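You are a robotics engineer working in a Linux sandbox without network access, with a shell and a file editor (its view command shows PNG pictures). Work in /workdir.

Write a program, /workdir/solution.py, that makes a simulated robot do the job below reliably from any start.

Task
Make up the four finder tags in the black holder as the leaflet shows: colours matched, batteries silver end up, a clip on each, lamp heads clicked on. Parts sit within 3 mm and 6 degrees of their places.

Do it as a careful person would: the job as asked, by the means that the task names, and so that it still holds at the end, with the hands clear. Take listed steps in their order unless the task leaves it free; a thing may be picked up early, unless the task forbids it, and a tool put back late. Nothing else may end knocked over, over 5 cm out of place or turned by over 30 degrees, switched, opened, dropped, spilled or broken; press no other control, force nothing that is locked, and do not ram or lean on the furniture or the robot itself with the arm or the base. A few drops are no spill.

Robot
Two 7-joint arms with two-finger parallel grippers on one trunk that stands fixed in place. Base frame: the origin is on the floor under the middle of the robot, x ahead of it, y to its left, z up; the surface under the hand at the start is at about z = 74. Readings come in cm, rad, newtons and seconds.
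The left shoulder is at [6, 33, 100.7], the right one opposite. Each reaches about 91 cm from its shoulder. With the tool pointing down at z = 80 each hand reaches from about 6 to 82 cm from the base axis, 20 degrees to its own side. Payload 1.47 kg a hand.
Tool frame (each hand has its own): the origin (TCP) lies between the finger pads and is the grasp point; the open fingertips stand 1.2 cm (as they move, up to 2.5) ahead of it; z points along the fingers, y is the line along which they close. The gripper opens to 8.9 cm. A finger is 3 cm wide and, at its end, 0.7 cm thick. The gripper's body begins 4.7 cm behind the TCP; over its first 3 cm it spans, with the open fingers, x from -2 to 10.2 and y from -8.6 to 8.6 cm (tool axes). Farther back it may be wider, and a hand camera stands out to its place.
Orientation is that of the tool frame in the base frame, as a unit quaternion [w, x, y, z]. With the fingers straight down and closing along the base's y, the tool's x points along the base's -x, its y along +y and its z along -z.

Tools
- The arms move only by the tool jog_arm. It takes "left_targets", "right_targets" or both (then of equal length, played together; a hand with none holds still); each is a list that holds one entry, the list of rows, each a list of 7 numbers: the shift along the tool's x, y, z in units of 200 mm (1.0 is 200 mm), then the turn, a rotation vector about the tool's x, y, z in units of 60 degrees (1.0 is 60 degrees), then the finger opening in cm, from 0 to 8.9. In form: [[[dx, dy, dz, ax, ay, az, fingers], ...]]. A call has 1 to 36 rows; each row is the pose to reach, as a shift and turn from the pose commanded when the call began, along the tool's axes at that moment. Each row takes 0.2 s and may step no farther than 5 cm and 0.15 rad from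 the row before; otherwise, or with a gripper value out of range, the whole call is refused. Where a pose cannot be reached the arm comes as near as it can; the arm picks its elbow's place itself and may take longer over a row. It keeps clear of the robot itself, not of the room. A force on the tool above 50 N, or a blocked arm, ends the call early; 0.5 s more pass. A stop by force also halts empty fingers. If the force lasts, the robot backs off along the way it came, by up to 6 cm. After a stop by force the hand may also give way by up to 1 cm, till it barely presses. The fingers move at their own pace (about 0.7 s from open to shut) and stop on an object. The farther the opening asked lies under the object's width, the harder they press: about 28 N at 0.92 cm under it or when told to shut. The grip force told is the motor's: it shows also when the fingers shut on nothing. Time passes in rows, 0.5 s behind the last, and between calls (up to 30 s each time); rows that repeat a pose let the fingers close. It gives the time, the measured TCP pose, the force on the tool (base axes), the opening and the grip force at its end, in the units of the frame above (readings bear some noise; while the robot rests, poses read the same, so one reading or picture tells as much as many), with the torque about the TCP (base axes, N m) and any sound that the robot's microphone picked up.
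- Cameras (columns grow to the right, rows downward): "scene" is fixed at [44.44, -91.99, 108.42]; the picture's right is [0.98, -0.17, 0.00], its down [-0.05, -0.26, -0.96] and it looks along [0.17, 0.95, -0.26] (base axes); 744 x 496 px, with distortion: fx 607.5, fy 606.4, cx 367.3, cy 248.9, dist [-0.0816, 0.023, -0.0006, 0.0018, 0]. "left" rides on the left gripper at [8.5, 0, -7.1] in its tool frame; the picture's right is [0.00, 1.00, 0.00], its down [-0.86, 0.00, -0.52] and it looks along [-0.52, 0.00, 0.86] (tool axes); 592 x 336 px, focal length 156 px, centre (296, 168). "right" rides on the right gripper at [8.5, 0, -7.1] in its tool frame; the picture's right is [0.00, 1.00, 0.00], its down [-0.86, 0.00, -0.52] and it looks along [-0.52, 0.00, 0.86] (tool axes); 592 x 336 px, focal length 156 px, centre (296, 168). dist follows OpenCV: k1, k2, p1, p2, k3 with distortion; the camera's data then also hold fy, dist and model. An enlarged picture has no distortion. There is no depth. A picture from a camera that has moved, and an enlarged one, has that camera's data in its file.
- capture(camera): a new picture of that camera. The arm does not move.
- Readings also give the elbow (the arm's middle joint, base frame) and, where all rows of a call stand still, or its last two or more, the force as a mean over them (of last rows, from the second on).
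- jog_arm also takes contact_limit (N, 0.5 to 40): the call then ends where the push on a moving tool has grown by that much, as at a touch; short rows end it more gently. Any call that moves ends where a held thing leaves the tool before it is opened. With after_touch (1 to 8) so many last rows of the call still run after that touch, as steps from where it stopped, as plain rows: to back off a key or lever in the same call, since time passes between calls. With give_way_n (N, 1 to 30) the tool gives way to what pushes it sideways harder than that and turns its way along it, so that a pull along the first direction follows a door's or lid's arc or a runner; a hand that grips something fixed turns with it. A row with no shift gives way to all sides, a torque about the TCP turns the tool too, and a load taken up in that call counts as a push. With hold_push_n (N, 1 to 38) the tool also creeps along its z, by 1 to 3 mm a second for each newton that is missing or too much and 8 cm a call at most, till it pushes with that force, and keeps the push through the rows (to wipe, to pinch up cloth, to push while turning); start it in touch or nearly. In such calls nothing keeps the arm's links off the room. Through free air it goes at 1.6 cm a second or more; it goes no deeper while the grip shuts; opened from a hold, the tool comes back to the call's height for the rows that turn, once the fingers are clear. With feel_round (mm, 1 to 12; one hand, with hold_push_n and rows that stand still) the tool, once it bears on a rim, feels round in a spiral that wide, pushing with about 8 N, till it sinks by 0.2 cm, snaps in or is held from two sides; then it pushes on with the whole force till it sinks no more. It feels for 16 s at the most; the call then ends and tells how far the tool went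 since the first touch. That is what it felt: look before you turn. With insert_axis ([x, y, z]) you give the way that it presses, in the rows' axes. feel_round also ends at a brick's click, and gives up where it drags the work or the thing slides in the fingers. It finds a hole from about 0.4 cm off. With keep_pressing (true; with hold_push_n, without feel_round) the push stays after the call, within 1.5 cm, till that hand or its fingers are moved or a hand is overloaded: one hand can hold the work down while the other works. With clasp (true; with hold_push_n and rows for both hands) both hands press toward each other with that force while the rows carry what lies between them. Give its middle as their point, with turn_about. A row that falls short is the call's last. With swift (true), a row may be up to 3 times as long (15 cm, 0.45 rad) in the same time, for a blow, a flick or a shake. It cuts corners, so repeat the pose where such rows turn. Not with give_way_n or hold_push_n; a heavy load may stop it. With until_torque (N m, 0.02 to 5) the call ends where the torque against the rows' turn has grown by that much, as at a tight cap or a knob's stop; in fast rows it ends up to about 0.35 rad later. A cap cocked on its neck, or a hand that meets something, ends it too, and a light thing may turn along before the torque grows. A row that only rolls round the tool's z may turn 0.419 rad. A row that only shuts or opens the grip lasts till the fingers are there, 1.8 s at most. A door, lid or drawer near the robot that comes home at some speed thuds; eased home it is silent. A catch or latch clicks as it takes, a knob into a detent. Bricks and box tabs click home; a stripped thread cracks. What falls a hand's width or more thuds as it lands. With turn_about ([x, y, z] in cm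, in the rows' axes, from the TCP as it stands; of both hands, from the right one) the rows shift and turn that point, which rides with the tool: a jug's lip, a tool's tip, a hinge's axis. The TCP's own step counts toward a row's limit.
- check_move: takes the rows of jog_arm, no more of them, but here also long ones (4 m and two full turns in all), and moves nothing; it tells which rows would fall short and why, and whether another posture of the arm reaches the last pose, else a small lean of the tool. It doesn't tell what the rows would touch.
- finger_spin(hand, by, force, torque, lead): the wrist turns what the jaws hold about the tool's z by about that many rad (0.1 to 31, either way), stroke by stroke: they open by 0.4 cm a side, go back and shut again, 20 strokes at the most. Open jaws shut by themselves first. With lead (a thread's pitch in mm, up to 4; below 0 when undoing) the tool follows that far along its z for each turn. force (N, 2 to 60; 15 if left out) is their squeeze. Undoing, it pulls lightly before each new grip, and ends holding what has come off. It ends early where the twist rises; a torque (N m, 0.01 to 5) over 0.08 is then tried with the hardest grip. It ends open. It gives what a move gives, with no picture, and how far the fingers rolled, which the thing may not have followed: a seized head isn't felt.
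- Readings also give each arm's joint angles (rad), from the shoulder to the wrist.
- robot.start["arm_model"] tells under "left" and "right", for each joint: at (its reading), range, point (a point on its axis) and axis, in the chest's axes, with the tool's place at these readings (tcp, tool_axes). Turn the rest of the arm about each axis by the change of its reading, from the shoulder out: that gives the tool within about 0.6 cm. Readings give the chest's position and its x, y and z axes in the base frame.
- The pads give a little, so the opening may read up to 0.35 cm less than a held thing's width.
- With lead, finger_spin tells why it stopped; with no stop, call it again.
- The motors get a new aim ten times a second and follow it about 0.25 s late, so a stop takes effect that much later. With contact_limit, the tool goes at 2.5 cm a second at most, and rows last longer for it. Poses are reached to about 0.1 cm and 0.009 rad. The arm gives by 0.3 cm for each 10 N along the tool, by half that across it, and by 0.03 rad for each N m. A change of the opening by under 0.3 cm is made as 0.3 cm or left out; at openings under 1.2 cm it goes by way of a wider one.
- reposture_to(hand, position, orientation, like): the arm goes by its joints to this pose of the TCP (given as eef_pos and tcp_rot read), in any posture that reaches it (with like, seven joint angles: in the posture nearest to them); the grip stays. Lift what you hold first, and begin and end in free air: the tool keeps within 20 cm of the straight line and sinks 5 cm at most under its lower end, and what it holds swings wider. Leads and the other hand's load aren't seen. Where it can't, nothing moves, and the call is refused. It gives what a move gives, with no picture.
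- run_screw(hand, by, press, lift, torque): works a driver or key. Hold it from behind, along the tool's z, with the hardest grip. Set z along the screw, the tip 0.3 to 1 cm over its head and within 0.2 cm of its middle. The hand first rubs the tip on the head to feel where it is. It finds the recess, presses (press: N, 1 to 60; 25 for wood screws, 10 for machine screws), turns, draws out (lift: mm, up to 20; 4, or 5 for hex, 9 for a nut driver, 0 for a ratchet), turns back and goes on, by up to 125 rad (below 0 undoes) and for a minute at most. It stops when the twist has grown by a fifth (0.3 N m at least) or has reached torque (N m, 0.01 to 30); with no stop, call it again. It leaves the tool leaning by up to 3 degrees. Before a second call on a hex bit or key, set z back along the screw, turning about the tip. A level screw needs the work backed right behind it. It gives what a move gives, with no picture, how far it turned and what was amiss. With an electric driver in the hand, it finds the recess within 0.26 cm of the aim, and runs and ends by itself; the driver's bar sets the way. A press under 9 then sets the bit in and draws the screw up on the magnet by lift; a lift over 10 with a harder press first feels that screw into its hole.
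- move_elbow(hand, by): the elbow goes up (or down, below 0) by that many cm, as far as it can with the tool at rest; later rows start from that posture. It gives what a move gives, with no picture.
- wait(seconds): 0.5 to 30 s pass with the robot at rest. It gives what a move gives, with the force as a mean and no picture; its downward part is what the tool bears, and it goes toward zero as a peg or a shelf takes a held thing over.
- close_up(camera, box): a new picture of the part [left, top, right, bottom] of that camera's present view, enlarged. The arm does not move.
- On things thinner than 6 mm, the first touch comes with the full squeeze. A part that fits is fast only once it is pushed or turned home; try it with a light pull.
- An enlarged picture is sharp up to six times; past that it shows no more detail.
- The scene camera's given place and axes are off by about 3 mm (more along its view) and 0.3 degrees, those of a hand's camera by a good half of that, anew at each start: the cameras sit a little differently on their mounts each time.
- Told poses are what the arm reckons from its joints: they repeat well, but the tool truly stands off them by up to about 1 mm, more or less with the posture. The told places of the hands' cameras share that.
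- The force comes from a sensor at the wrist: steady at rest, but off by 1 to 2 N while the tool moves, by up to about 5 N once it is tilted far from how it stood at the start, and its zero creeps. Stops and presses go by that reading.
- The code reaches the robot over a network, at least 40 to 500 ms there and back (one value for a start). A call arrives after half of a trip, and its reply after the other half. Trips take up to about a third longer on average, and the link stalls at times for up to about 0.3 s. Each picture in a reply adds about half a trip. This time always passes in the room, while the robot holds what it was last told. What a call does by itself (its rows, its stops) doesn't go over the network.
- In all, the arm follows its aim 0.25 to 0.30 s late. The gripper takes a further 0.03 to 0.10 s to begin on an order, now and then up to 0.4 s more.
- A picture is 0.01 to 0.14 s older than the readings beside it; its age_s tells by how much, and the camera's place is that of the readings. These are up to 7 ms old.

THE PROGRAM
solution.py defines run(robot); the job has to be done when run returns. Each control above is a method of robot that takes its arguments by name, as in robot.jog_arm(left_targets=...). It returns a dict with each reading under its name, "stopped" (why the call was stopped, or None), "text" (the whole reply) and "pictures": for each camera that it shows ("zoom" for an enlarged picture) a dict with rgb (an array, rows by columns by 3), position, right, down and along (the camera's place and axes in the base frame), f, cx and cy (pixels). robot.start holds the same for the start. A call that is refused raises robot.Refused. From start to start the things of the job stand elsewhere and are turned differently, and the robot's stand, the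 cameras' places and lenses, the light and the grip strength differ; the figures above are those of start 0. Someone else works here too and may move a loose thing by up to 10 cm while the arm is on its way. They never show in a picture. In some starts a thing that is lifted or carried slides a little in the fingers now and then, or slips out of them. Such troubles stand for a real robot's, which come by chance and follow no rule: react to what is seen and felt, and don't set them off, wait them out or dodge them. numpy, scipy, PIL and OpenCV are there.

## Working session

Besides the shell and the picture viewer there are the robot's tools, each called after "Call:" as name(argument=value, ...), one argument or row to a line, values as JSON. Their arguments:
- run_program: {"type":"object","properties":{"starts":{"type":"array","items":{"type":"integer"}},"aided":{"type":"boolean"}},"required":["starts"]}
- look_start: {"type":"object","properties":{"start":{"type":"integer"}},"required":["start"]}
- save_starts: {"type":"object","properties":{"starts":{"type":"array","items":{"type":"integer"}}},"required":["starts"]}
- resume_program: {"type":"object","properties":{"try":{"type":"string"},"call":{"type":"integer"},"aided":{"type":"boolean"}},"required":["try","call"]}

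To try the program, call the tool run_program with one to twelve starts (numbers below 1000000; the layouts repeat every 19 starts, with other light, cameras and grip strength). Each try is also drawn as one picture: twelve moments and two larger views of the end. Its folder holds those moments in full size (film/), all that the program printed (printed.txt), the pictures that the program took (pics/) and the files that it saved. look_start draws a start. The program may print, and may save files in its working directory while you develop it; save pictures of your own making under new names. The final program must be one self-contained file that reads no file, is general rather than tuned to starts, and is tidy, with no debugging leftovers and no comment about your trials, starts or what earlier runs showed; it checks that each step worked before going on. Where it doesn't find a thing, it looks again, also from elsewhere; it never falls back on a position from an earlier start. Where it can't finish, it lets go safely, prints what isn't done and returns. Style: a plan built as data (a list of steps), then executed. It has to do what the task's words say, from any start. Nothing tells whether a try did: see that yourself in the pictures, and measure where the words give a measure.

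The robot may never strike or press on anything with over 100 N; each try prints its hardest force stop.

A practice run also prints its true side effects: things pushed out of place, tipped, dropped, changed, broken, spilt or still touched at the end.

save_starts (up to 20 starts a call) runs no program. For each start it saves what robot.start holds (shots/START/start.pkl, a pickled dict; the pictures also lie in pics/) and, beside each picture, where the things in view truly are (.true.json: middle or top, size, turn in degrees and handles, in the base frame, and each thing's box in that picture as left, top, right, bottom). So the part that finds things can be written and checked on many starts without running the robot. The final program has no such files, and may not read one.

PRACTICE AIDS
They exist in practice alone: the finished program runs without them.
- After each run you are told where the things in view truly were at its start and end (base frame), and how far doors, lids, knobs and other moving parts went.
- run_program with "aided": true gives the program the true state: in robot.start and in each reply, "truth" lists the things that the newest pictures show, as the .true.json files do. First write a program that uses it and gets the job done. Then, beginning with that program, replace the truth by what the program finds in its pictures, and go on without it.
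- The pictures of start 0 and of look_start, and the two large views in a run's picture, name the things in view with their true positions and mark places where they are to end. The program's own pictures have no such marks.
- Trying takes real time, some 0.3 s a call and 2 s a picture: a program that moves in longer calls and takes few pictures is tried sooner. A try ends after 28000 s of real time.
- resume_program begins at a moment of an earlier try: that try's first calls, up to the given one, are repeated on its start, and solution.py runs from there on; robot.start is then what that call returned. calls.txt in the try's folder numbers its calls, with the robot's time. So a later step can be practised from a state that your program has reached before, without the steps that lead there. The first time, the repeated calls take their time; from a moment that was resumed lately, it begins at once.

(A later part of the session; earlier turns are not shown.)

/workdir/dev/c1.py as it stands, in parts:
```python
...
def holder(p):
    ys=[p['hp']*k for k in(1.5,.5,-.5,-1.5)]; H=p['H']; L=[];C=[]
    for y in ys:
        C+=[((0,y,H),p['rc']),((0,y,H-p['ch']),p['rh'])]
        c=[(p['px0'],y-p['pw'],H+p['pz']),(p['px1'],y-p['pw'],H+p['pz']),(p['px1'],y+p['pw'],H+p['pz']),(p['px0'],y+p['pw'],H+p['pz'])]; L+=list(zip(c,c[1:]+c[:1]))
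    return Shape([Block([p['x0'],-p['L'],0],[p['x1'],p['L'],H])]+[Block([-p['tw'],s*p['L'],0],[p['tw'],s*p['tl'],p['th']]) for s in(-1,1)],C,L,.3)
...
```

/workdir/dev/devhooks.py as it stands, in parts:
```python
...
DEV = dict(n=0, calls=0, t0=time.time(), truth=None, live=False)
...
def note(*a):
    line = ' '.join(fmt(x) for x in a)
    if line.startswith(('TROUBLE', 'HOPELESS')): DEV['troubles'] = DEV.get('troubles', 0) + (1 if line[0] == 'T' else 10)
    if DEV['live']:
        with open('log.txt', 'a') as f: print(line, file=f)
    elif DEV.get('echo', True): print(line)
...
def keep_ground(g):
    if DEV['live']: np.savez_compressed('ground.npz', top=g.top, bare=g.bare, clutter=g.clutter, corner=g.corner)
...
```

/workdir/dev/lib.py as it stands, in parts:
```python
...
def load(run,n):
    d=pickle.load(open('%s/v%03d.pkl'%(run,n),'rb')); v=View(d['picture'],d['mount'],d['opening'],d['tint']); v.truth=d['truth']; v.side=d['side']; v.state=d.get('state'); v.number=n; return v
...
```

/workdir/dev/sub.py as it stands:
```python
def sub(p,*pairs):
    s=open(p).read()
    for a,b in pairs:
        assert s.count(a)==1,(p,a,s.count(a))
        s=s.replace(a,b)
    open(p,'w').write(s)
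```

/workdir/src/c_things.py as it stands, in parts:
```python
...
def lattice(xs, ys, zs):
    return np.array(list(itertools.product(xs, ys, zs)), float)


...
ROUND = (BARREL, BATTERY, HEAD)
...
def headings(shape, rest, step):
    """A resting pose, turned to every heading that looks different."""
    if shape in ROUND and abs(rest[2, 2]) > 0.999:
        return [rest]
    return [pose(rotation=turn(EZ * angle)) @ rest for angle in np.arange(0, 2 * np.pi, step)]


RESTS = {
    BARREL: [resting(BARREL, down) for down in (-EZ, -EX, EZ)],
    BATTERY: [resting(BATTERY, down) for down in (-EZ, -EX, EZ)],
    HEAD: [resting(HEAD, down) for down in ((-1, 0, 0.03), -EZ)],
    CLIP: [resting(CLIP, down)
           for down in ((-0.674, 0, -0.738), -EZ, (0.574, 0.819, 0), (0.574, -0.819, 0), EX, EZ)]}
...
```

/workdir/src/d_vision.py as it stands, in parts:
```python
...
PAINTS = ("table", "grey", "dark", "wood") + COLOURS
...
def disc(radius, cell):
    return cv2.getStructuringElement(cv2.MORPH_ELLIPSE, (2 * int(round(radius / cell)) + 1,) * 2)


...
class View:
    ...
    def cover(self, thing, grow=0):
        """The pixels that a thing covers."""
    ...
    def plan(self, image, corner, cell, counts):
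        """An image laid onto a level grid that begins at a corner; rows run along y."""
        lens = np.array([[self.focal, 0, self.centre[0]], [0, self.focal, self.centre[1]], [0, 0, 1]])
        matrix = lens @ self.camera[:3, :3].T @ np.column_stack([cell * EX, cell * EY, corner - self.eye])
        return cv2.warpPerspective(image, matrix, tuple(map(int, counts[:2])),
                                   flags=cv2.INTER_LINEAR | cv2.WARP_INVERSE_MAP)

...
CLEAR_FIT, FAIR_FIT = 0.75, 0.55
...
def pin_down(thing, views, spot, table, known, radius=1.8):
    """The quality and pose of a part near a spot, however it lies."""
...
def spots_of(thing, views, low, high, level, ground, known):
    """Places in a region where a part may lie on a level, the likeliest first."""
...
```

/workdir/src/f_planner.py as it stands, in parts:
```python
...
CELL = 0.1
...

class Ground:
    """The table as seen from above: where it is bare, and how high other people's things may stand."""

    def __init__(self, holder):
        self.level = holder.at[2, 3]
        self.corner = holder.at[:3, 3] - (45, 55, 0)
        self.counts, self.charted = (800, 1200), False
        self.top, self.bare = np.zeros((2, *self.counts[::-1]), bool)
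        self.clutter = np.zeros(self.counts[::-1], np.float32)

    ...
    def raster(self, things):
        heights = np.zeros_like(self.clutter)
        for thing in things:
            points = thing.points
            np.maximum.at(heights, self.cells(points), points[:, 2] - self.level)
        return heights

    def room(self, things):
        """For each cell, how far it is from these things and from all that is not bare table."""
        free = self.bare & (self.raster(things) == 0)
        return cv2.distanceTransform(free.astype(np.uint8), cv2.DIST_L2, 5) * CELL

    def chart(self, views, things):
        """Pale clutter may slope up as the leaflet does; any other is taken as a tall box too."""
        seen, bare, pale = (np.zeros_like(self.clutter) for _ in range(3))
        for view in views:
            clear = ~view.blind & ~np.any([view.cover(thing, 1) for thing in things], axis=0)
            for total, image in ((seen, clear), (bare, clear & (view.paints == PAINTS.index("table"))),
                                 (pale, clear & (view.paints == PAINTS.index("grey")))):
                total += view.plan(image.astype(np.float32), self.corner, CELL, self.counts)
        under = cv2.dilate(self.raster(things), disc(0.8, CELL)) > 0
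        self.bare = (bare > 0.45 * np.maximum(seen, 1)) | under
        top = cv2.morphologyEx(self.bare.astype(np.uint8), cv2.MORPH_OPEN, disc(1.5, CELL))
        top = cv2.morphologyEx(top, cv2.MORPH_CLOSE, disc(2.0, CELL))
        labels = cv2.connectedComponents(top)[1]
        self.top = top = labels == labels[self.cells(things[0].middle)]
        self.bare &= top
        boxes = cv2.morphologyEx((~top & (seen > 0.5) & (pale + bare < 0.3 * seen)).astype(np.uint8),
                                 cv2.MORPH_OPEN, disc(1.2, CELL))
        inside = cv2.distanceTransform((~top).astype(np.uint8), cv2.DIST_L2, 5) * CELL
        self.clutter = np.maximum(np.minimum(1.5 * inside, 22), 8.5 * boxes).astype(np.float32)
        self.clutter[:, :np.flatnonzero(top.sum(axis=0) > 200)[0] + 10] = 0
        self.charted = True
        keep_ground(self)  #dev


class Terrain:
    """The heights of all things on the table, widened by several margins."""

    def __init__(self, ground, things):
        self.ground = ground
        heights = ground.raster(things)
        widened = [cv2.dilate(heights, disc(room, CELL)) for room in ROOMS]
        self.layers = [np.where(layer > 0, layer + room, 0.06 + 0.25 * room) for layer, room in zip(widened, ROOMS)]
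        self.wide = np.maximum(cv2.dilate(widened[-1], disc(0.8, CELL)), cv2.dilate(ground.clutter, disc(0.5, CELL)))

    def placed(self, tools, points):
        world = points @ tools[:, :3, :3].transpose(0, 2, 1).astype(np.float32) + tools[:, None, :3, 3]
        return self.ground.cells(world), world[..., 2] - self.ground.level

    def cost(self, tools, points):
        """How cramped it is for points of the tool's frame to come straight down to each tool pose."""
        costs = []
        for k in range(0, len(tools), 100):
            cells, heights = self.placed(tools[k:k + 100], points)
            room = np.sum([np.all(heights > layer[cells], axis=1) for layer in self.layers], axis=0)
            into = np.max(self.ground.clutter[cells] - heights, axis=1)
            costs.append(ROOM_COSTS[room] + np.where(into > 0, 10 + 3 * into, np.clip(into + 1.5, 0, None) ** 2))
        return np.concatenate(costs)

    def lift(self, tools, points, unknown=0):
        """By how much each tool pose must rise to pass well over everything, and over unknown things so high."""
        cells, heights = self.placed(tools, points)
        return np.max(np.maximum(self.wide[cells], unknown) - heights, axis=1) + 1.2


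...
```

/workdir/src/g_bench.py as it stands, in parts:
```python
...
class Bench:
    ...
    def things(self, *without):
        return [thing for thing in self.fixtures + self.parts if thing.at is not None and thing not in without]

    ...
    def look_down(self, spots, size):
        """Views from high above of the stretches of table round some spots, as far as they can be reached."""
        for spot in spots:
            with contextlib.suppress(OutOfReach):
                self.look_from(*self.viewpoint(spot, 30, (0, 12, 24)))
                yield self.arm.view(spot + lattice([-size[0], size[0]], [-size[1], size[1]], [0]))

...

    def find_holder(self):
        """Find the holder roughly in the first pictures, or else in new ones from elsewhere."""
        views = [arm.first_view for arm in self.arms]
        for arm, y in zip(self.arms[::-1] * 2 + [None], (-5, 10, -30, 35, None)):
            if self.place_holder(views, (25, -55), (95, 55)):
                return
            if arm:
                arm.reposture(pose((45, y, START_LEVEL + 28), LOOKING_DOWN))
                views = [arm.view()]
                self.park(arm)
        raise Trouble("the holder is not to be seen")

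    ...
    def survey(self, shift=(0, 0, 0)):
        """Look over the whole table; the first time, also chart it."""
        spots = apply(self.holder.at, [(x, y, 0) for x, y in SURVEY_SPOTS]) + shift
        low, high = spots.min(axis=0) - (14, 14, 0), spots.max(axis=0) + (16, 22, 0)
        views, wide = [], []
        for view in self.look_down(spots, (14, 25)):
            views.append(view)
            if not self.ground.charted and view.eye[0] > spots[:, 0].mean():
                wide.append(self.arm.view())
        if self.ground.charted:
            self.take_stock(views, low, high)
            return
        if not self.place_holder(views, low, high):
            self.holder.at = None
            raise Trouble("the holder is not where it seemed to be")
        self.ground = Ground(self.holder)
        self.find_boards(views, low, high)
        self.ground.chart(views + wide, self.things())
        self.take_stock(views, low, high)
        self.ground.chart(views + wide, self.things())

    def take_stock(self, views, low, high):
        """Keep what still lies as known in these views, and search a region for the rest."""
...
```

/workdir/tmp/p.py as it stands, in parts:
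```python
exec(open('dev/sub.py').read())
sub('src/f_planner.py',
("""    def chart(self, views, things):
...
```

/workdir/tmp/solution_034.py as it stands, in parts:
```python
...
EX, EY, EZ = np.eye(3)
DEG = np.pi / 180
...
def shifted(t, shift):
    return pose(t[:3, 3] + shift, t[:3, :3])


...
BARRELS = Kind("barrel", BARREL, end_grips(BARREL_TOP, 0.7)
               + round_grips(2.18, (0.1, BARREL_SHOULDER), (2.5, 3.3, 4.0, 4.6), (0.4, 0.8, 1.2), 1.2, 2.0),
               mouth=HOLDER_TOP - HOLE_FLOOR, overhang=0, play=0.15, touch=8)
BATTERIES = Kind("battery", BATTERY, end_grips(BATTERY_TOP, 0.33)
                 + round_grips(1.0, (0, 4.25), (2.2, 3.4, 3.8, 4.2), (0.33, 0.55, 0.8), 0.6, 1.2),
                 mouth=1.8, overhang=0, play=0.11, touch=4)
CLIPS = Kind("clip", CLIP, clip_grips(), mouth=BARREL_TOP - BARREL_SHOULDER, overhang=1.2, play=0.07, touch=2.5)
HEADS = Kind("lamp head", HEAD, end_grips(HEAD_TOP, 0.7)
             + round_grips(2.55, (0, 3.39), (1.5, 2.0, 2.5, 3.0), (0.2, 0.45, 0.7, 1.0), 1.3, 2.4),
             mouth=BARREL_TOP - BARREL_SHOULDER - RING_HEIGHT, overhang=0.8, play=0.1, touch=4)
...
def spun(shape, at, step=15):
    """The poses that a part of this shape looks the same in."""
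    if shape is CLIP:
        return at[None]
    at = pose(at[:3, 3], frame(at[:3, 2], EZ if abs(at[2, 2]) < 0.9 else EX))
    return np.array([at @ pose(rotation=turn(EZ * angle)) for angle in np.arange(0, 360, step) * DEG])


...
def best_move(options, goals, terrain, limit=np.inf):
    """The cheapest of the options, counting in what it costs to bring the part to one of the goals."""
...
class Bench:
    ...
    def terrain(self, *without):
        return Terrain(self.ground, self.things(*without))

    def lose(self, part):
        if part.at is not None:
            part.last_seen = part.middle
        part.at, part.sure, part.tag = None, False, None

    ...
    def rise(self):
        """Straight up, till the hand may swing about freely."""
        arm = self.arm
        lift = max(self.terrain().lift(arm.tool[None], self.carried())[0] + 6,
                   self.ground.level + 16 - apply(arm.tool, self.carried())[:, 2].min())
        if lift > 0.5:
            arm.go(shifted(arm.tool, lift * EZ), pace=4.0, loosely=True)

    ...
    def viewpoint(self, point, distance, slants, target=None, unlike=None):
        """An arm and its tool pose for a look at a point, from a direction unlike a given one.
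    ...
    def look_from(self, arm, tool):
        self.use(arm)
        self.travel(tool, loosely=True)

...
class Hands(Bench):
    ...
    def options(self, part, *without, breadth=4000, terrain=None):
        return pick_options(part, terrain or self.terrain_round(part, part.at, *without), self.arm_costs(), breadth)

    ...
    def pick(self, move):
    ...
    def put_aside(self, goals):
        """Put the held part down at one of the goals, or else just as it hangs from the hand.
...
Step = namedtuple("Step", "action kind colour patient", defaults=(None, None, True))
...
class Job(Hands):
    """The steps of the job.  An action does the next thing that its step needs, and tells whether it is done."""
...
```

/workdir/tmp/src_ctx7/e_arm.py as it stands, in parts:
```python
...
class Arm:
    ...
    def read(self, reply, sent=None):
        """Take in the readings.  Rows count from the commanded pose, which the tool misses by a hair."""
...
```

```bash
cd /workdir && python - <<'E'
import json,glob,numpy as np,cv2
fs=sorted(glob.glob('runs/034_start157/pics/*.json'))
out=[]
for f in fs:
    n=int(f.split('/')[-1][:3])
    if n<405: continue
    j=json.load(open(f))
    if 'position' not in j: 
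        print(f,j.keys()); break
    p=np.array(j['position']); d=np.array([33.8,-33.5,75.3])-p
    z=d@np.array(j['along']); u=d@np.array(j['right'])/z*j['f']+j['cx']; v=d@np.array(j['down'])/z*j['f']+j['cy']
    im=cv2.imread(f[:-5]+'.png')
    if z>0 and 0<u<im.shape[1] and 0<v<im.shape[0] and p[2]>98:
        print(n,p.round(1),round(j['f']),int(u),int(v),im.shape)
        cv2.circle(im,(int(u),int(v)),40,(255,0,255),1)
        out.append(cv2.resize(im,(640,int(640*im.shape[0]/im.shape[1])))[:420])
out=[np.pad(o,((0,420-o.shape[0]),(0,0),(0,0))) for o in out[:6]]
while len(out)%2: out.append(out[0]*0)
cv2.imwrite('tmp/show.png',np.vstack([np.hstack(out[i:i+2]) for i in range(0,len(out),2)]))
E
```

```text
418 [ 41.1 -27.6 103.8] 286 355 263 (336, 592, 3)
421 [ 40.9 -13.7 103.8] 284 492 260 (336, 592, 3)
432 [ 41.  -19.  103.8] 254 421 232 (336, 592, 3)
445 [ 41.1 -19.  103.9] 256 423 234 (336, 592, 3)
457 [ 54.  -10.2 103.9] 257 472 331 (336, 592, 3)
459 [ 38.  -10.1 103.8] 255 512 206 (336, 592, 3)
462 [ 44.3 -32.9 103.1] 223 302 180 (336, 592, 3)
464 [ 54.1 -32.9 103.8] 254 300 326 (336, 592, 3)
475 [ 38.   -5.1 103.8] 256 556 207 (336, 592, 3)
477 [ 54.   -5.  103.9] 255 508 329 (336, 592, 3)
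489 [ 46.  -19.1 103.8] 255 413 274 (336, 592, 3)
623 [ 41.  -19.  103.8] 254 421 232 (336, 592, 3)
636 [ 53.9 -10.1 103.9] 256 471 329 (336, 592, 3)
638 [ 38.  -10.1 103.8] 256 511 206 (336, 592, 3)
641 [ 44.3 -32.9 103.2] 224 303 182 (336, 592, 3)
643 [ 54.1 -32.9 103.9] 255 298 329 (336, 592, 3)
655 [ 38.1  -5.  103.9] 256 556 207 (336, 592, 3)
657 [ 54.1  -5.  103.8] 255 509 329 (336, 592, 3)
668 [ 46.  -19.  103.9] 257 415 277 (336, 592, 3)
```

View /workdir/tmp/show.png

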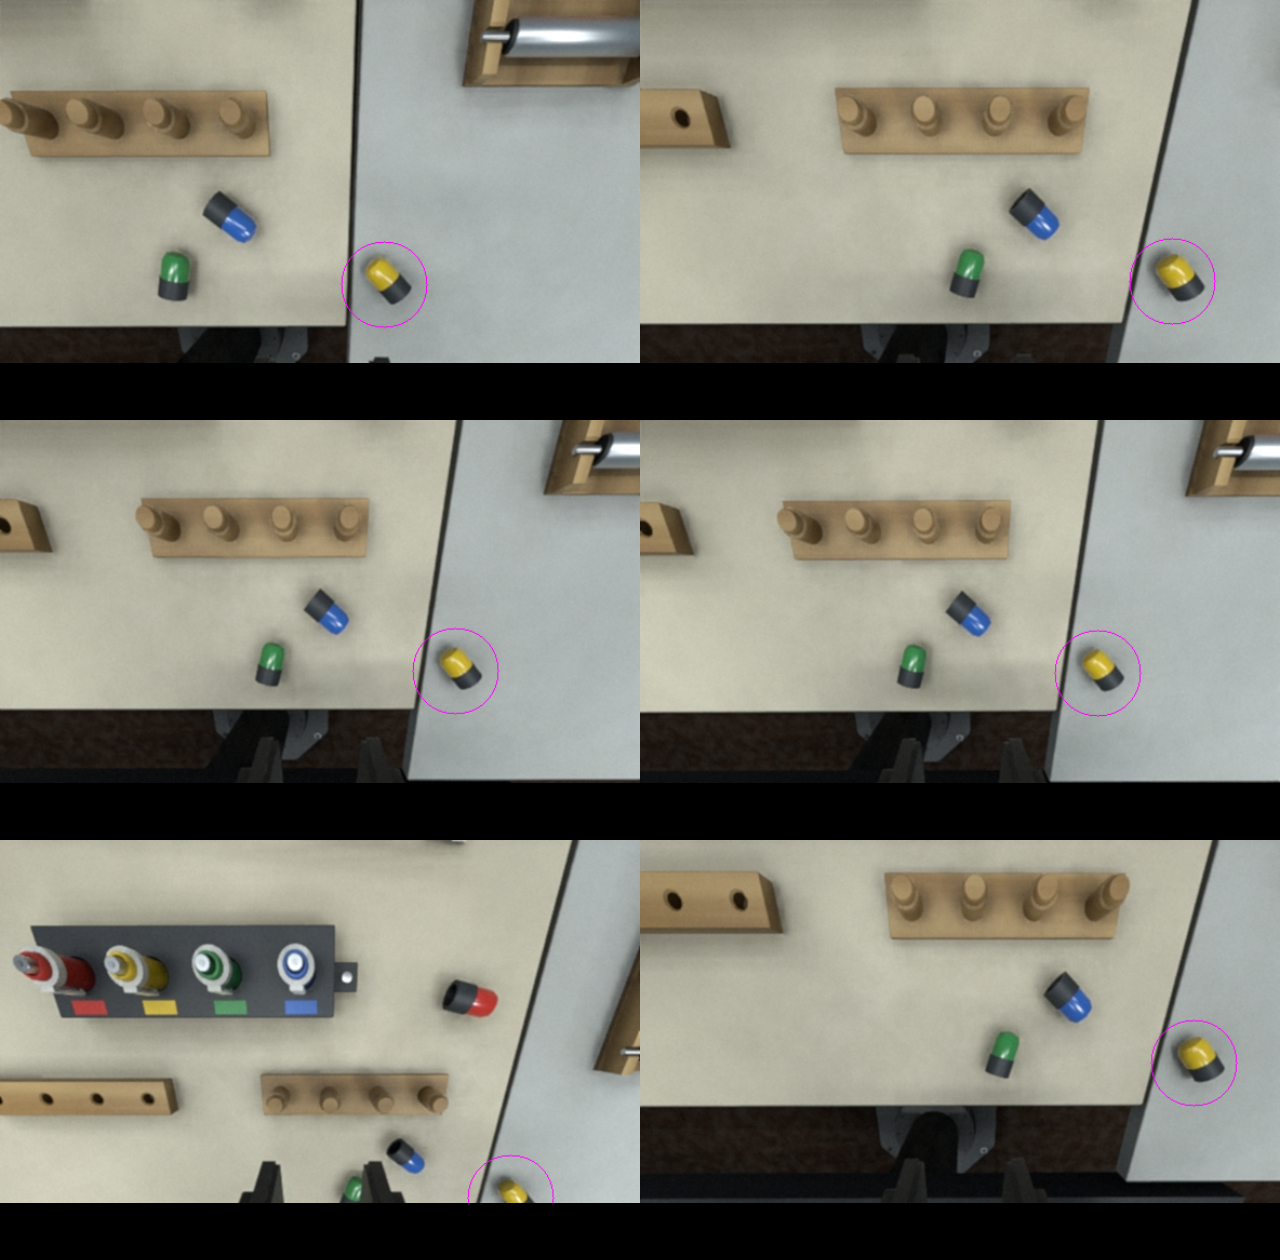

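```bash
cd /workdir && cat dev/sub.py && cp -r src tmp/src_034 && python - <<'E'
exec(open('dev/sub.py').read())
s=open('src/f_planner.py').read()
a=s.index('    def room(self, things):'); b=s.index('class Terrain:')
new='''    def room(self, things):
        """For each cell, how far it is from these things and from all that is not bare table."""
        return depth_in(self.bare & (self.raster(things) == 0))

    def tally(self, views, things):
        """For each cell, in how many views it is seen at all, as bare table, and as pale."""
        totals = np.zeros((3, *self.clutter.shape), np.float32)
        for view in views:
            clear = ~view.blind & ~np.any([view.cover(thing, 1) for thing in things], axis=0)
            for total, image in zip(totals, (clear, clear & (view.paints == PAINTS.index("table")),
                                             clear & (view.paints == PAINTS.index("grey")))):
                total += view.plan(image.astype(np.float32), self.corner, CELL, self.counts)
        return totals

    def flat(self, votes, seen, things):
        """The cells for which enough of the views speak, and those under the things."""
        return (votes > 0.45 * np.maximum(seen, 1)) | (cv2.dilate(self.raster(things), disc(0.8, CELL)) > 0)

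    def stretch(self, cells, thing):
        """The unbroken stretch of these cells on which a thing lies."""
        cells = cv2.morphologyEx(cells.astype(np.uint8), cv2.MORPH_OPEN, disc(1.5, CELL))
        labels = cv2.connectedComponents(cv2.morphologyEx(cells, cv2.MORPH_CLOSE, disc(2.0, CELL)))[1]
        return (labels > 0) & (labels == labels[self.cells(thing.middle)])

    def heaps(self, seen, bare, pale):
        """Beyond the top, pale clutter may slope up as the leaflet does; any other is taken as a tall box too."""
        boxes = cv2.morphologyEx((~self.top & (seen > 0.5) & (pale + bare < 0.3 * seen)).astype(np.uint8),
                                 cv2.MORPH_OPEN, disc(1.2, CELL))
        return np.maximum(np.minimum(1.5 * depth_in(~self.top), 22), 8.5 * boxes).astype(np.float32)

    def chart(self, views, things):
        seen, bare, pale = self.tally(views, things)
        flat = self.flat(bare, seen, things)
        self.top = self.stretch(flat, things[0])
        self.bare = flat & self.top
        self.clutter = self.heaps(seen, bare, pale)
        self.clutter[:, :np.flatnonzero(self.top.sum(axis=0) > 200)[0] + 10] = 0
        self.charted = True
        keep_ground(self)  #dev

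    def annex(self, views, things, stray):
        """A part lies beside the top and level with it, so the pale ground round it is a table too."""
        seen, bare, pale = self.tally(views, things)
        near = depth_in(self.raster([stray]) == 0) < 14
        self.top |= self.stretch(near & self.flat(bare + pale, seen, things), stray)
        self.clutter[near] = np.minimum(self.clutter, self.heaps(seen, bare, pale))[near]
        keep_ground(self)  #dev


'''
s=s[:a]+new+s[b:]
s=s.replace('''class Ground:
''','''def depth_in(cells):
    """For each of these cells, how far it is to the nearest other one."""
    return cv2.distanceTransform(cells.astype(np.uint8), cv2.DIST_L2, 5) * CELL


class Ground:
''')
open('src/f_planner.py','w').write(s)
sub('src/g_bench.py',('''            self.take_stock(views, low, high)
            return
''','''            self.take_stock(views, low, high)
            for part in self.parts:
                if part.at is None and part.shape in ROUND:
                    self.find_stray(part, views, low, high)
            return
'''),('''    def find_holder(self):''','''    def find_stray(self, part, views, low, high):
        """A part that has rolled away may lie on a table beside this one."""
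        ground, others = self.ground, self.things()
        for spot in spots_of(part, views, low, high, ground.level, None, others)[:4]:
            if not ground.top[ground.cells(spot)] and pin_down(part, views, spot, ground.level, others)[0] > FAIR_FIT:
                above = list(self.look_down(np.r_[spot[:2], ground.level] + lattice([0], [-4, 4], [0]), (15, 22)))
                quality, at = pin_down(part, above, spot, ground.level, others)
                note("stray", part.name, spot, quality, len(above))  #dev
                if quality > CLEAR_FIT and len(above) > 1:
                    part.at = at
                    ground.annex(above, self.things(), part)
                    return

    def find_holder(self):'''))
E
grep -n 'distanceTransform\|^ROUND' src/*.py; cat src/h_hands.py
```

```text
def sub(p,*pairs):
    s=open(p).read()
    for a,b in pairs:
        assert s.count(a)==1,(p,a,s.count(a))
        s=s.replace(a,b)
    open(p,'w').write(s)
src/c_things.py:89:ROUND = (BARREL, BATTERY, HEAD)
src/f_planner.py:12:    return cv2.distanceTransform(cells.astype(np.uint8), cv2.DIST_L2, 5) * CELL


# ---------------------------------------------------------------- taking and fitting parts

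HOVER, SQUEEZE = 4.5, 0.95
FIRM_PUSH, LONGEST_TURN = 30, 60 * DEG
UNMOVED = (0.3, 0.3, 0.06, 0.025, 0.025, 0.2)
SEATED = (0.15, 0.15, 0.06, 0.03, 0.03, 0.15)
PECKS = ((0, 0), (0, 0), (1, 0), (-1, 0), (0, 1), (0, -1), (2, 0), (-2, 0),
         (1, 1), (-1, -1), (1, -1), (-1, 1), (3, 0), (-3, 0), (2, 1), (-2, -1), (2, -1), (-2, 1), (0, 2), (0, -2))


def faces_handily(shape, at):
    """A lying part is best taken with its top away from the robot, a level clip with its tail toward it."""
    if abs(at[2, 2]) < 0.99:
        return at[0, 2] >= 0.45 * np.hypot(*at[:2, 2])
    return shape is not CLIP or at[0, 0] < 0.1


class Hands(Bench):
    """What the hands do with a part."""

    def fitted(self, kind, colour):
        return next((part for part in self.parts if part.shape is kind.shape and part.tag == colour), None)

    def seat(self, kind, colour):
        """The thing that takes a part, and the part's final pose in that thing's frame."""
        if kind is BARRELS:
            return self.holder, pose((0, HOLE_PLACES[colour], HOLE_FLOOR))
        barrel = self.fitted(BARRELS, colour)
        if kind is CLIPS:
            return barrel, pose(BARREL_SHOULDER * EZ, turn(EZ * np.pi))
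        return barrel, pose((BARREL_FLOOR if kind is BATTERIES else BARREL_SHOULDER + RING_HEIGHT) * EZ)

    def release_pose(self, kind, colour):
        """Where a part is let go; a battery slides the last stretch down its barrel."""
        base, place = self.seat(kind, colour)
        return base.at @ (pose((BARREL_TOP - kind.mouth) * EZ) if kind is BATTERIES else place)

    def terrain_round(self, part, at, *without):
        """The terrain for a hand on a part at a pose; it stays outside what a clip or head slips over."""
        inner = [other for other in self.parts if other.tag and other.at is not None and other.shape is not CLIP
                 and part.shape in (CLIP, HEAD) and np.linalg.norm((other.at - at)[:2, 3]) < 0.8]
        return self.terrain(part, *inner, *without)

    def arm_costs(self):
        return {arm: 0.5 * (arm is not self.arm) for arm in self.arms}

    def options(self, part, *without, breadth=4000, terrain=None):
        return pick_options(part, terrain or self.terrain_round(part, part.at, *without), self.arm_costs(), breadth)

    # ---- taking

    def track(self, part, tool):
        """Check a part's pose from where the hand is, unless it is hidden; returns the tool pose that goes with it."""
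        view = self.arm.view(box_round(part.middle, part.shape.radius + 0.6))
        at, support, count = fit([part.shape], [view], part.at, UNMOVED, 0.2, self.things(part))
        note("track", part.name, support, count, apply(at, part.shape.middle) - part.middle, gap(at, part.at)[1] / DEG)  #dev
        if count < FEW_EDGES:
            return tool
        if support < 0.4 or not same_pose(part.shape, at, part.at, 0.6, 12 * DEG):
            part.doubted = True
            raise Trouble(f"the {part.name} does not lie as it did")
        moved = at @ inverse(part.at) @ tool
        part.at = at
        return shifted(moved, max(tool[2, 3] - 0.03 - moved[2, 3], 0) * EZ)

    def pick(self, move):
        arm, part, width = move.arm, move.part, move.grip.width
        self.use(arm)
        arm.width = width + move.slack
        self.travel(shifted(move.tool, HOVER * EZ))
        self.review()
        part.misses.append(move.tool)
        tool = self.track(part, move.tool)
        arm.go(shifted(tool, (HOVER - 0.5) * EZ))
        arm.follow(arm.line([shifted(tool, 0.6 * EZ)], 0.5) + arm.line_from(shifted(tool, 0.6 * EZ), [tool], 0.2),
                   contact_limit=6)
        if gap(arm.tool, tool)[0] > 0.3:
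            part.doubted = True
            raise Trouble(f"the fingers met something beside the {part.name}")
        tool = self.track(part, tool)
        aside = (tool[:3, 3] - arm.tool[:3, 3]) @ tool[:3, 1]
        if abs(aside) > 0.06:
            arm.go(shifted(arm.tool, aside * tool[:3, 1]), pace=0.3)
        arm.set_fingers(width - SQUEEZE)
        held = inverse(arm.tool) @ part.at
        held = shifted(held, (apply(move.grip.part, part.shape.middle) - apply(held, part.shape.middle))[1] * EY)
        self.load, part.at, part.sure = Load(part, held, width), None, False
        if not width - 0.6 < arm.opening < width + 0.3:
            part.doubted = True
            self.let_go()
            raise Trouble(f"the fingers did not close on the {part.name} as they should")
        part.misses.pop()
        self.measure_load()

    def holds(self):
        return self.arm.opening > self.load.width - 0.6

    def load_box(self):
        part, at, _ = self.load
        return box_round(apply(self.arm.tool @ at, part.shape.middle), part.shape.radius + 0.5)

    def measure_load(self, view=None, thorough=False):
        """Find how the held part sits in the fingers now; returns whether it was seen well."""
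        part, at, width = self.load
        if not self.holds():
            raise Trouble(f"the {part.name} has slipped out of the fingers")
        view = view or self.arm.view(self.load_box())
        found = fit_held(part.shape, view, at, self.things(), thorough)
        note("load", part.name, found.support, found.count, apply(found.at, part.shape.middle) - apply(at, part.shape.middle), turn_vector(found.at[:3, :3] @ at[:3, :3].T) / DEG, held_truth(view, part, found.at))  #dev
        seen = found.support > 0.45 and found.count > FEW_EDGES
        if seen:
            self.load = Load(part, found.at, width)
        return seen

    def let_go(self):
        """Open the fingers a little and go straight up."""
        arm, (part, at, width) = self.arm, self.load
        part.at, self.load = arm.tool @ at, None
        arm.set_fingers(max(width, arm.opening) + 0.8)
        arm.go(shifted(arm.tool, 1.5 * EZ), shifted(arm.tool, 5.5 * EZ), pace=1.2, loosely=True)

    # ---- putting aside

    def free_places(self, part, rests=None, height=0.05):
        """Poses in which to let a part go over a free stretch of the table; its first two rests are the handy ones."""
        ground = self.ground
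        room = ground.room(self.things(part))[::10, ::10]
        spots = ground.corner + np.dstack([*np.meshgrid(*map(np.arange, room.shape[::-1])), 0 * room])
        scores = np.minimum(room, 6) - 0.04 * np.linalg.norm(spots - apply(self.holder.at, (-18, 0, 0)), axis=2)
        handy = [at for rest in rests or RESTS[part.shape][:2] for at in headings(part.shape, rest, 30 * DEG)
                 if faces_handily(part.shape, at)]
        places = []
        for _ in range(3):
            spot = spots[np.unravel_index(scores.argmax(), scores.shape)]
            scores[np.linalg.norm(spots - spot, axis=2) < 9] = -9
            places += [spun(part.shape, shifted(at, spot + height * EZ), 30) for at in handy]
        return np.concatenate(places)

    def put_aside(self, goals):
        """Put the held part down at one of the goals, or else just as it hangs from the hand.

        It is let go a little above the table if the fingers are in the way.
        """
        arm, (part, at, width), terrain = self.arm, self.load, self.terrain()
        hanging = self.free_places(part, [resting(part.shape, at[2, :3])])
        for places, raised in itertools.product((goals, hanging), (0, 0.3, 0.8, 1.6)):
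            cost, index = best_setting(arm, at, width, places + pose(raised * EZ) - np.eye(4), terrain)
            if np.isfinite(cost):
                break
        else:
            raise Trouble(f"there is no way to put the {part.name} down")
        self.travel(shifted(places[index] @ inverse(at), (2.5 + raised) * EZ))
        self.measure_load(thorough=True)
        tool = places[index] @ inverse(self.load.at)
        lowest = apply(tool, hand_points(round(arm.opening, 1)))[:, 2].min()
        tool = shifted(tool, max(self.ground.level + 0.2 - lowest, 0) * EZ)
        arm.go(shifted(tool, 1.2 * EZ), pace=1.0)
        arm.follow(arm.line([tool], 0.15), contact_limit=4)
        part.asides += 1
        part.doubted = True
        self.let_go()

    def push(self, move):
        """Slide a part that the fingers can't get round into the open."""
        arm, part = move.arm, move.part
        self.use(arm)
        arm.width = 0
        self.travel(shifted(move.tool, HOVER * EZ))
        self.review()
        part.asides += 1
        part.sure, part.doubted = False, True
        arm.follow(arm.line([move.tool], 0.3), contact_limit=4)
        if gap(arm.tool, move.tool)[0] < 0.5:
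            arm.nudge(move.shift, 0.25, contact_limit=5)
            part.at = shifted(part.at, (arm.tool - move.tool)[:3, 3] * (1, 1, 0) - 0.5 * unit(move.shift))
            arm.nudge(-0.6 * unit(move.shift))
        arm.go(shifted(arm.tool, 6 * EZ), pace=1.2, loosely=True)

    # ---- fitting

    def stand_off(self, tool, base, mouth):
        """A tool pose near the given one that shows the base clearly, and the held part against the bare table."""
        part, at, width = self.load
        back = unit(np.cross(tool[:3, 1], EZ))
        poses = np.array([shifted(tool, up * EZ + away * back + side * tool[:3, 1])
                          for up, away, side in itertools.product((0, 3), (5, 0, -3, -6, -9), (0, -5, 5))])
        poses[:, 2, 3] += np.maximum(self.terrain().lift(poses, self.carried()), 0)
        costs = self.arm.chain.solve(poses)[1] + 0.1 * np.linalg.norm(poses[:, :3, 3] - tool[:3, 3], axis=1)
        for k, at_tool in enumerate(poses):
            eye, load = (at_tool @ self.arm.mount)[:3, 3], Thing("load", part.shape, at=at_tool @ at)
            hand = Thing("hand", hand_shape(round(width, 1)), at=at_tool)
            edges = apply(base.at, base.shape.edges(apply(inverse(base.at), eye))[0])
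            edges = edges[np.linalg.norm(edges - mouth, axis=1) < 4.5]
            hiders = [hand, load] + in_the_way(eye, mouth, 3, self.things(base))
            costs[k] += 6 * (1 - unhidden(eye, edges, hiders).mean())
            rays = load.points[::17] - eye
            behind = eye + rays * ((self.ground.level - eye[2]) / np.minimum(rays[:, 2:], -0.1))
            bare = self.ground.bare[self.ground.cells(behind)] & unhidden(eye, behind, [self.holder])
            costs[k] += 2.5 * (1 - bare.mean()) + 2 * angle_between(eye - mouth, EZ)
        note("  stand off", poses[costs.argmin()][:3, 3] - tool[:3, 3], costs.min())  #dev
        return poses[costs.argmin()]

    def measure_base(self, base, view, least):
        """Find where the holder or a barrel stands, as this camera sees it from here; returns whether it does."""
        part, at, _ = self.load
        others = self.things(base) + [Thing("load", part.shape, at=view.tool @ at)]
        found = fit_closely(base, view, SEATED[:3] + (0.002, 0.002, 0.003) if base is self.holder else SEATED, others)
        note("base", base.name, found.support, found.count, apply(found.at, base.shape.middle) - base.middle, found.at[:2, 2] / DEG)  #dev
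        if found.support < least or found.count < 25:
            return False
        base.at, base.seen_from = found.at if base is self.holder else self.upright(found.at), view.eye
        return True

    def upright(self, at):
        """A barrel's pose, turned about its axis so that it faces as the holder does."""
        return pose(at[:3, 3], frame(at[:3, 2], self.holder.at[:3, 0]))

    def best_spin(self, kind, colour, inertia):
        """How a held part is best turned about its axis when it is fitted."""
        part, at, width = self.load
        goal = self.release_pose(kind, colour)
        goals = spun(kind.shape, goal)
        cost, index = best_setting(self.arm, at, width, goals, self.terrain_round(part, goal), inertia)
        note("  setting", cost, index)  #dev
        if not np.isfinite(cost):
            raise Trouble(f"the {part.name} can't be fitted as it is held")
        return inverse(goal) @ goals[index]

    def insert(self, kind, colour):
        """Bring the held part over its seat, feel it in and let go."""
        arm, part, base = self.arm, self.load.part, self.seat(kind, colour)[0]
        goal = self.release_pose(kind, colour) @ self.best_spin(kind, colour, 0.1)
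        mouth, clear = apply(goal, kind.mouth * EZ), kind.mouth + kind.overhang + 1
        self.travel(self.stand_off(shifted(goal @ inverse(self.load.at), clear * EZ), base, mouth))
        if not self.measure_load(thorough=True):
            raise Trouble(f"it is not clear how the {part.name} is held")
        if not self.measure_base(base, arm.view(box_round(mouth - 1.5 * EZ, 4.5 if kind is BARRELS else 3.2)), 0.45):
            base.doubted = True
            raise Trouble(f"the {base.name} is not where it was")
        spin = self.best_spin(kind, colour, 1.5)
        goal = self.release_pose(kind, colour) @ spin
        tool = goal @ inverse(self.load.at)
        self.travel(shifted(tool, clear * goal[:3, 2]))
        if arm.follow(arm.line([shifted(tool, (kind.mouth + 0.4) * goal[:3, 2])], 0.2), contact_limit=4):
            arm.nudge(0.4 * goal[:3, 2])
        arm.snapped, rims = False, []
        for offset in PECKS:
            rim = max(rims, default=kind.mouth - 0.1)
            short = self.peck(kind, colour, spin, offset, np.clip(kind.mouth - rim, -0.3, 0.5))
            if short < min(rim - 0.3, 0.45):
                break
            rims.append(short)
            arm.nudge(max(kind.mouth + 0.35 - short, 0.3) * goal[:3, 2], 0.2)
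        else:
            raise Trouble(f"the {part.name} did not go in")
        part.tag = colour
        self.let_go()
        part.clicked = kind is HEADS and arm.snapped

    def peck(self, kind, colour, spin, offset, deeper):
        """Aim anew from just over the seat, and try it lightly; returns how far short of its place the part stops.

        offset is a trial shift along and across the line of sight, in units of the part's play.
        A seat whose rim is felt deeper than it was seen also lies farther along the line of sight.
        """
        arm, part, base = self.arm, self.load.part, self.seat(kind, colour)[0]
        mouth = apply(self.release_pose(kind, colour), kind.mouth * EZ)
        view = arm.view(np.vstack([self.load_box(), box_round(mouth - EZ, 2.5)]))
        if not self.measure_load(view):
            raise Trouble(f"it is not clear how the {part.name} is held")
        self.measure_base(base, view, 0.6)
        goal = self.release_pose(kind, colour) @ spin
        axes = frame(goal[:3, 2], mouth - base.seen_from)
        farther = deeper * np.tan(min(angle_between(base.seen_from - mouth, axes[:, 2]), 35 * DEG))
        axis, aside = axes[:, 2], axes[:, :2] @ (kind.play * np.array(offset) + (farther, 0))
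        tool = shifted(goal @ inverse(self.load.at), aside)

        def short():
            return (arm.tool - tool)[:3, 3] @ axis

        arm.align(shifted(tool, max(short(), kind.mouth + 0.3) * axis), axis)
        note("  start error", offset, (arm.tool - tool)[:3, 3] @ axes, gap(arm.tool, tool)[1] / DEG)  #dev
        beyond = 0 if kind is BATTERIES else 0.35
        arm.nudge(-(short() + beyond) * axis, 0.1, contact_limit=kind.touch)
        note("  short", (arm.tool - tool)[:3, 3] @ axes)  #dev
        if 0.3 < short() < kind.mouth - 0.45:
            arm.nudge(-(short() + beyond) * axis, 0.1, contact_limit=10)
            note("  short after push", (arm.tool - tool)[:3, 3] @ axes)  #dev
        if not self.holds():
            raise Trouble(f"the {part.name} has slipped out of the fingers")
        return short()

    def press_pose(self, head):
        """An arm, and the tool pose at which its shut fingertips touch the top of a head."""
        top, tools, costs = apply(head.at, HEAD_TOP * EZ), [], []
        for angle, lean in itertools.product(np.arange(0, 360, 30) * DEG, np.array([0, 12, -12, 24, -24, 36]) * DEG):
            rotation = frame(-EZ, heading(angle)) @ turn(EY * lean)
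            lower_edge = -np.sign(round(rotation[2, 0], 3))
            tools.append(pose(top - rotation @ (lower_edge, 0, tip_reach(0)), rotation))
            costs.append(8 * abs(lean))
        tools = np.array(tools)
        raised = tools + pose(EZ) - np.eye(4)
        costs += self.terrain().cost(raised, hand_points(0))
        totals = np.array([costs + arm.chain.solve(raised)[1] + 1.5 * (arm is not self.arm) for arm in self.arms])
        side, best = np.unravel_index(totals.argmin(), totals.shape)
        if not np.isfinite(totals[side, best]):
            raise OutOfReach(f"the {head.name} can't be pressed from above")
        return self.arms[side], tools[best]

    def click(self, head):
        """Press a head from above with the shut fingertips, ever harder till it snaps home."""
        arm, touching = self.press_pose(head)
        self.use(arm)
        arm.width, arm.snapped = 0, False
        self.travel(shifted(touching, EZ))
        unloaded = arm.force[2]
        arm.nudge(-1.8 * EZ, 0.15, contact_limit=3)
        for _ in range(20):
            head.clicked = arm.snapped or arm.force[2] - unloaded > FIRM_PUSH
            height = arm.tool[2, 3] - touching[2, 3]
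            if head.clicked or height < -0.8:
                break
            arm.follow([shifted(touching, (height - 0.35) * EZ)] * 2)
        note("  pressed down", arm.snapped, arm.force, (arm.tool - touching)[:3, 3], touching)  #dev
        arm.go(shifted(arm.tool, 6 * EZ), pace=1.0, loosely=True)

    def twist(self, clip):
        """By how much a clip at this pose is turned from having its tail over the colour patch."""
        tail = -clip[:3, 0] @ self.holder.at[:3, :3]
        return np.arctan2(tail[1], tail[0])

    def straighten(self, clip):
        """Turn a fitted clip round its barrel's neck, or the whole tag once its head is on."""
        part = self.fitted(HEADS, clip.tag) or clip
        terrain = self.terrain_round(part, part.at)

        def turned(tool, at):
            return turned_about(tool, at[:3, 3], -np.clip(self.twist(at), -LONGEST_TURN, LONGEST_TURN) * EZ)

        def cost(move):
            end = turned(move.tool, clip.at)[None]
            return move.cost + terrain.cost(end, hand_points(3.4))[0] + move.arm.chain.solve(end)[1][0]

        moves = [move for move in self.options(part) if move.grip.part[2, 2] < -0.6 and not move.grip.rough]
        if not moves:
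            raise OutOfReach("a clip can't be straightened")
        self.pick(min(moves[:40], key=cost))
        arm = self.arm
        end = turned(arm.aim, arm.tool @ self.load.at if part is clip else clip.at)
        arm.follow(arm.line([end], 0.5), contact_limit=15)
        self.let_go()
```

```bash
cd /workdir && cat build.py dev/exp_push.py; cat > dev/exp_stray.py <<'E'
def strand(job, step):
    """Lay a part on the neighbouring table and forget it."""
    part = next(p for p in job.parts if p.shape is step.kind.shape and p.colour == step.colour)
    if DEV.get('stranded' + part.name): return True
    g = job.ground
    rows = np.flatnonzero(g.top[:, 280]); edge = g.corner[1] + rows[0] * CELL
    spot = np.array([job.holder.at[0, 3] - (22 if step.kind is HEADS else 19), edge - (9 if step.kind is HEADS else 4), g.level])
    note('EDGE', edge, spot)
    keep = g.clutter.copy(); g.clutter[:rows[0] + 20, :380] = 0
    try:
        rest = RESTS[part.shape][0] if step.kind is HEADS else RESTS[part.shape][1]
        places = np.concatenate([spun(part.shape, shifted(at, spot + 0.05 * EZ), 30) for at in headings(part.shape, rest, 60 * DEG)[1:4]])
        move = best_move(job.options(part), places, job.terrain(part), 40)
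        job.pick(move); job.put_aside(move.goals); job.rise()
        job.look_from(*job.viewpoint(job.holder.middle, 30, (0, 12, 24)))
    finally:
        g.clutter = keep
    DEV['stranded' + part.name] = True
    part.doubted = False; job.lose(part)
    return True
PLAN = [Step(Job.look_round), Step(strand, BARRELS, 'green'), Step(Job.fit, BARRELS, 'green'), Step(strand, HEADS, 'green')] + [Step(Job.fit, k, 'green') for k in (BATTERIES, CLIPS, HEADS)] + [Step(Job.check, HEADS, 'green')]
E
grep -n 'RESTS' src/c_things.py -A4 | head -30; python build.py dev/exp_stray.py
```

```text
"""python build.py [final | dev | path/to/experiment.py]"""
import glob,sys
def source(dev=True,extra=None):
    s=''.join(open(f).read() for f in sorted(glob.glob('/workdir/src/*.py')))
    if extra: s+='\n\n'+open(extra).read()
    if not dev: return ''.join(l for l in s.splitlines(True) if not l.rstrip().endswith('#dev'))
    if 'def run(' not in s: s+='\nrun=None\n'
    return s+open('/workdir/dev/devhooks.py').read()
if __name__=='__main__':
    m=sys.argv[1] if len(sys.argv)>1 else 'dev'
    s=source(m!='final',m if m.endswith('.py') else None); compile(s,'solution.py','exec')
    open('/workdir/solution.py','w').write(s); print(m,len(s.splitlines()),'lines')
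RESUME='024_start67'
def run(robot):
    job=restore(robot,116)
    part=[p for p in job.parts if p.shape is CLIP and not p.tag][0]
    job.inspect(part)
    move=best_push(part,job.things(part),job.ground,job.arm_costs()); note('PUSH',move.cost,move.tool,move.shift)
    job.push(move)
    try: execute(job,[Step(Job.fit,CLIPS,'blue')]+PLAN[13:17])
    finally: job.withdraw(); job.report()
107:RESTS = {
108-    BARREL: [resting(BARREL, down) for down in (-EZ, -EX, EZ)],
109-    BATTERY: [resting(BATTERY, down) for down in (-EZ, -EX, EZ)],
110-    HEAD: [resting(HEAD, down) for down in ((-1, 0, 0.03), -EZ)],
111-    CLIP: [resting(CLIP, down)
dev/exp_stray.py 2532 lines
```

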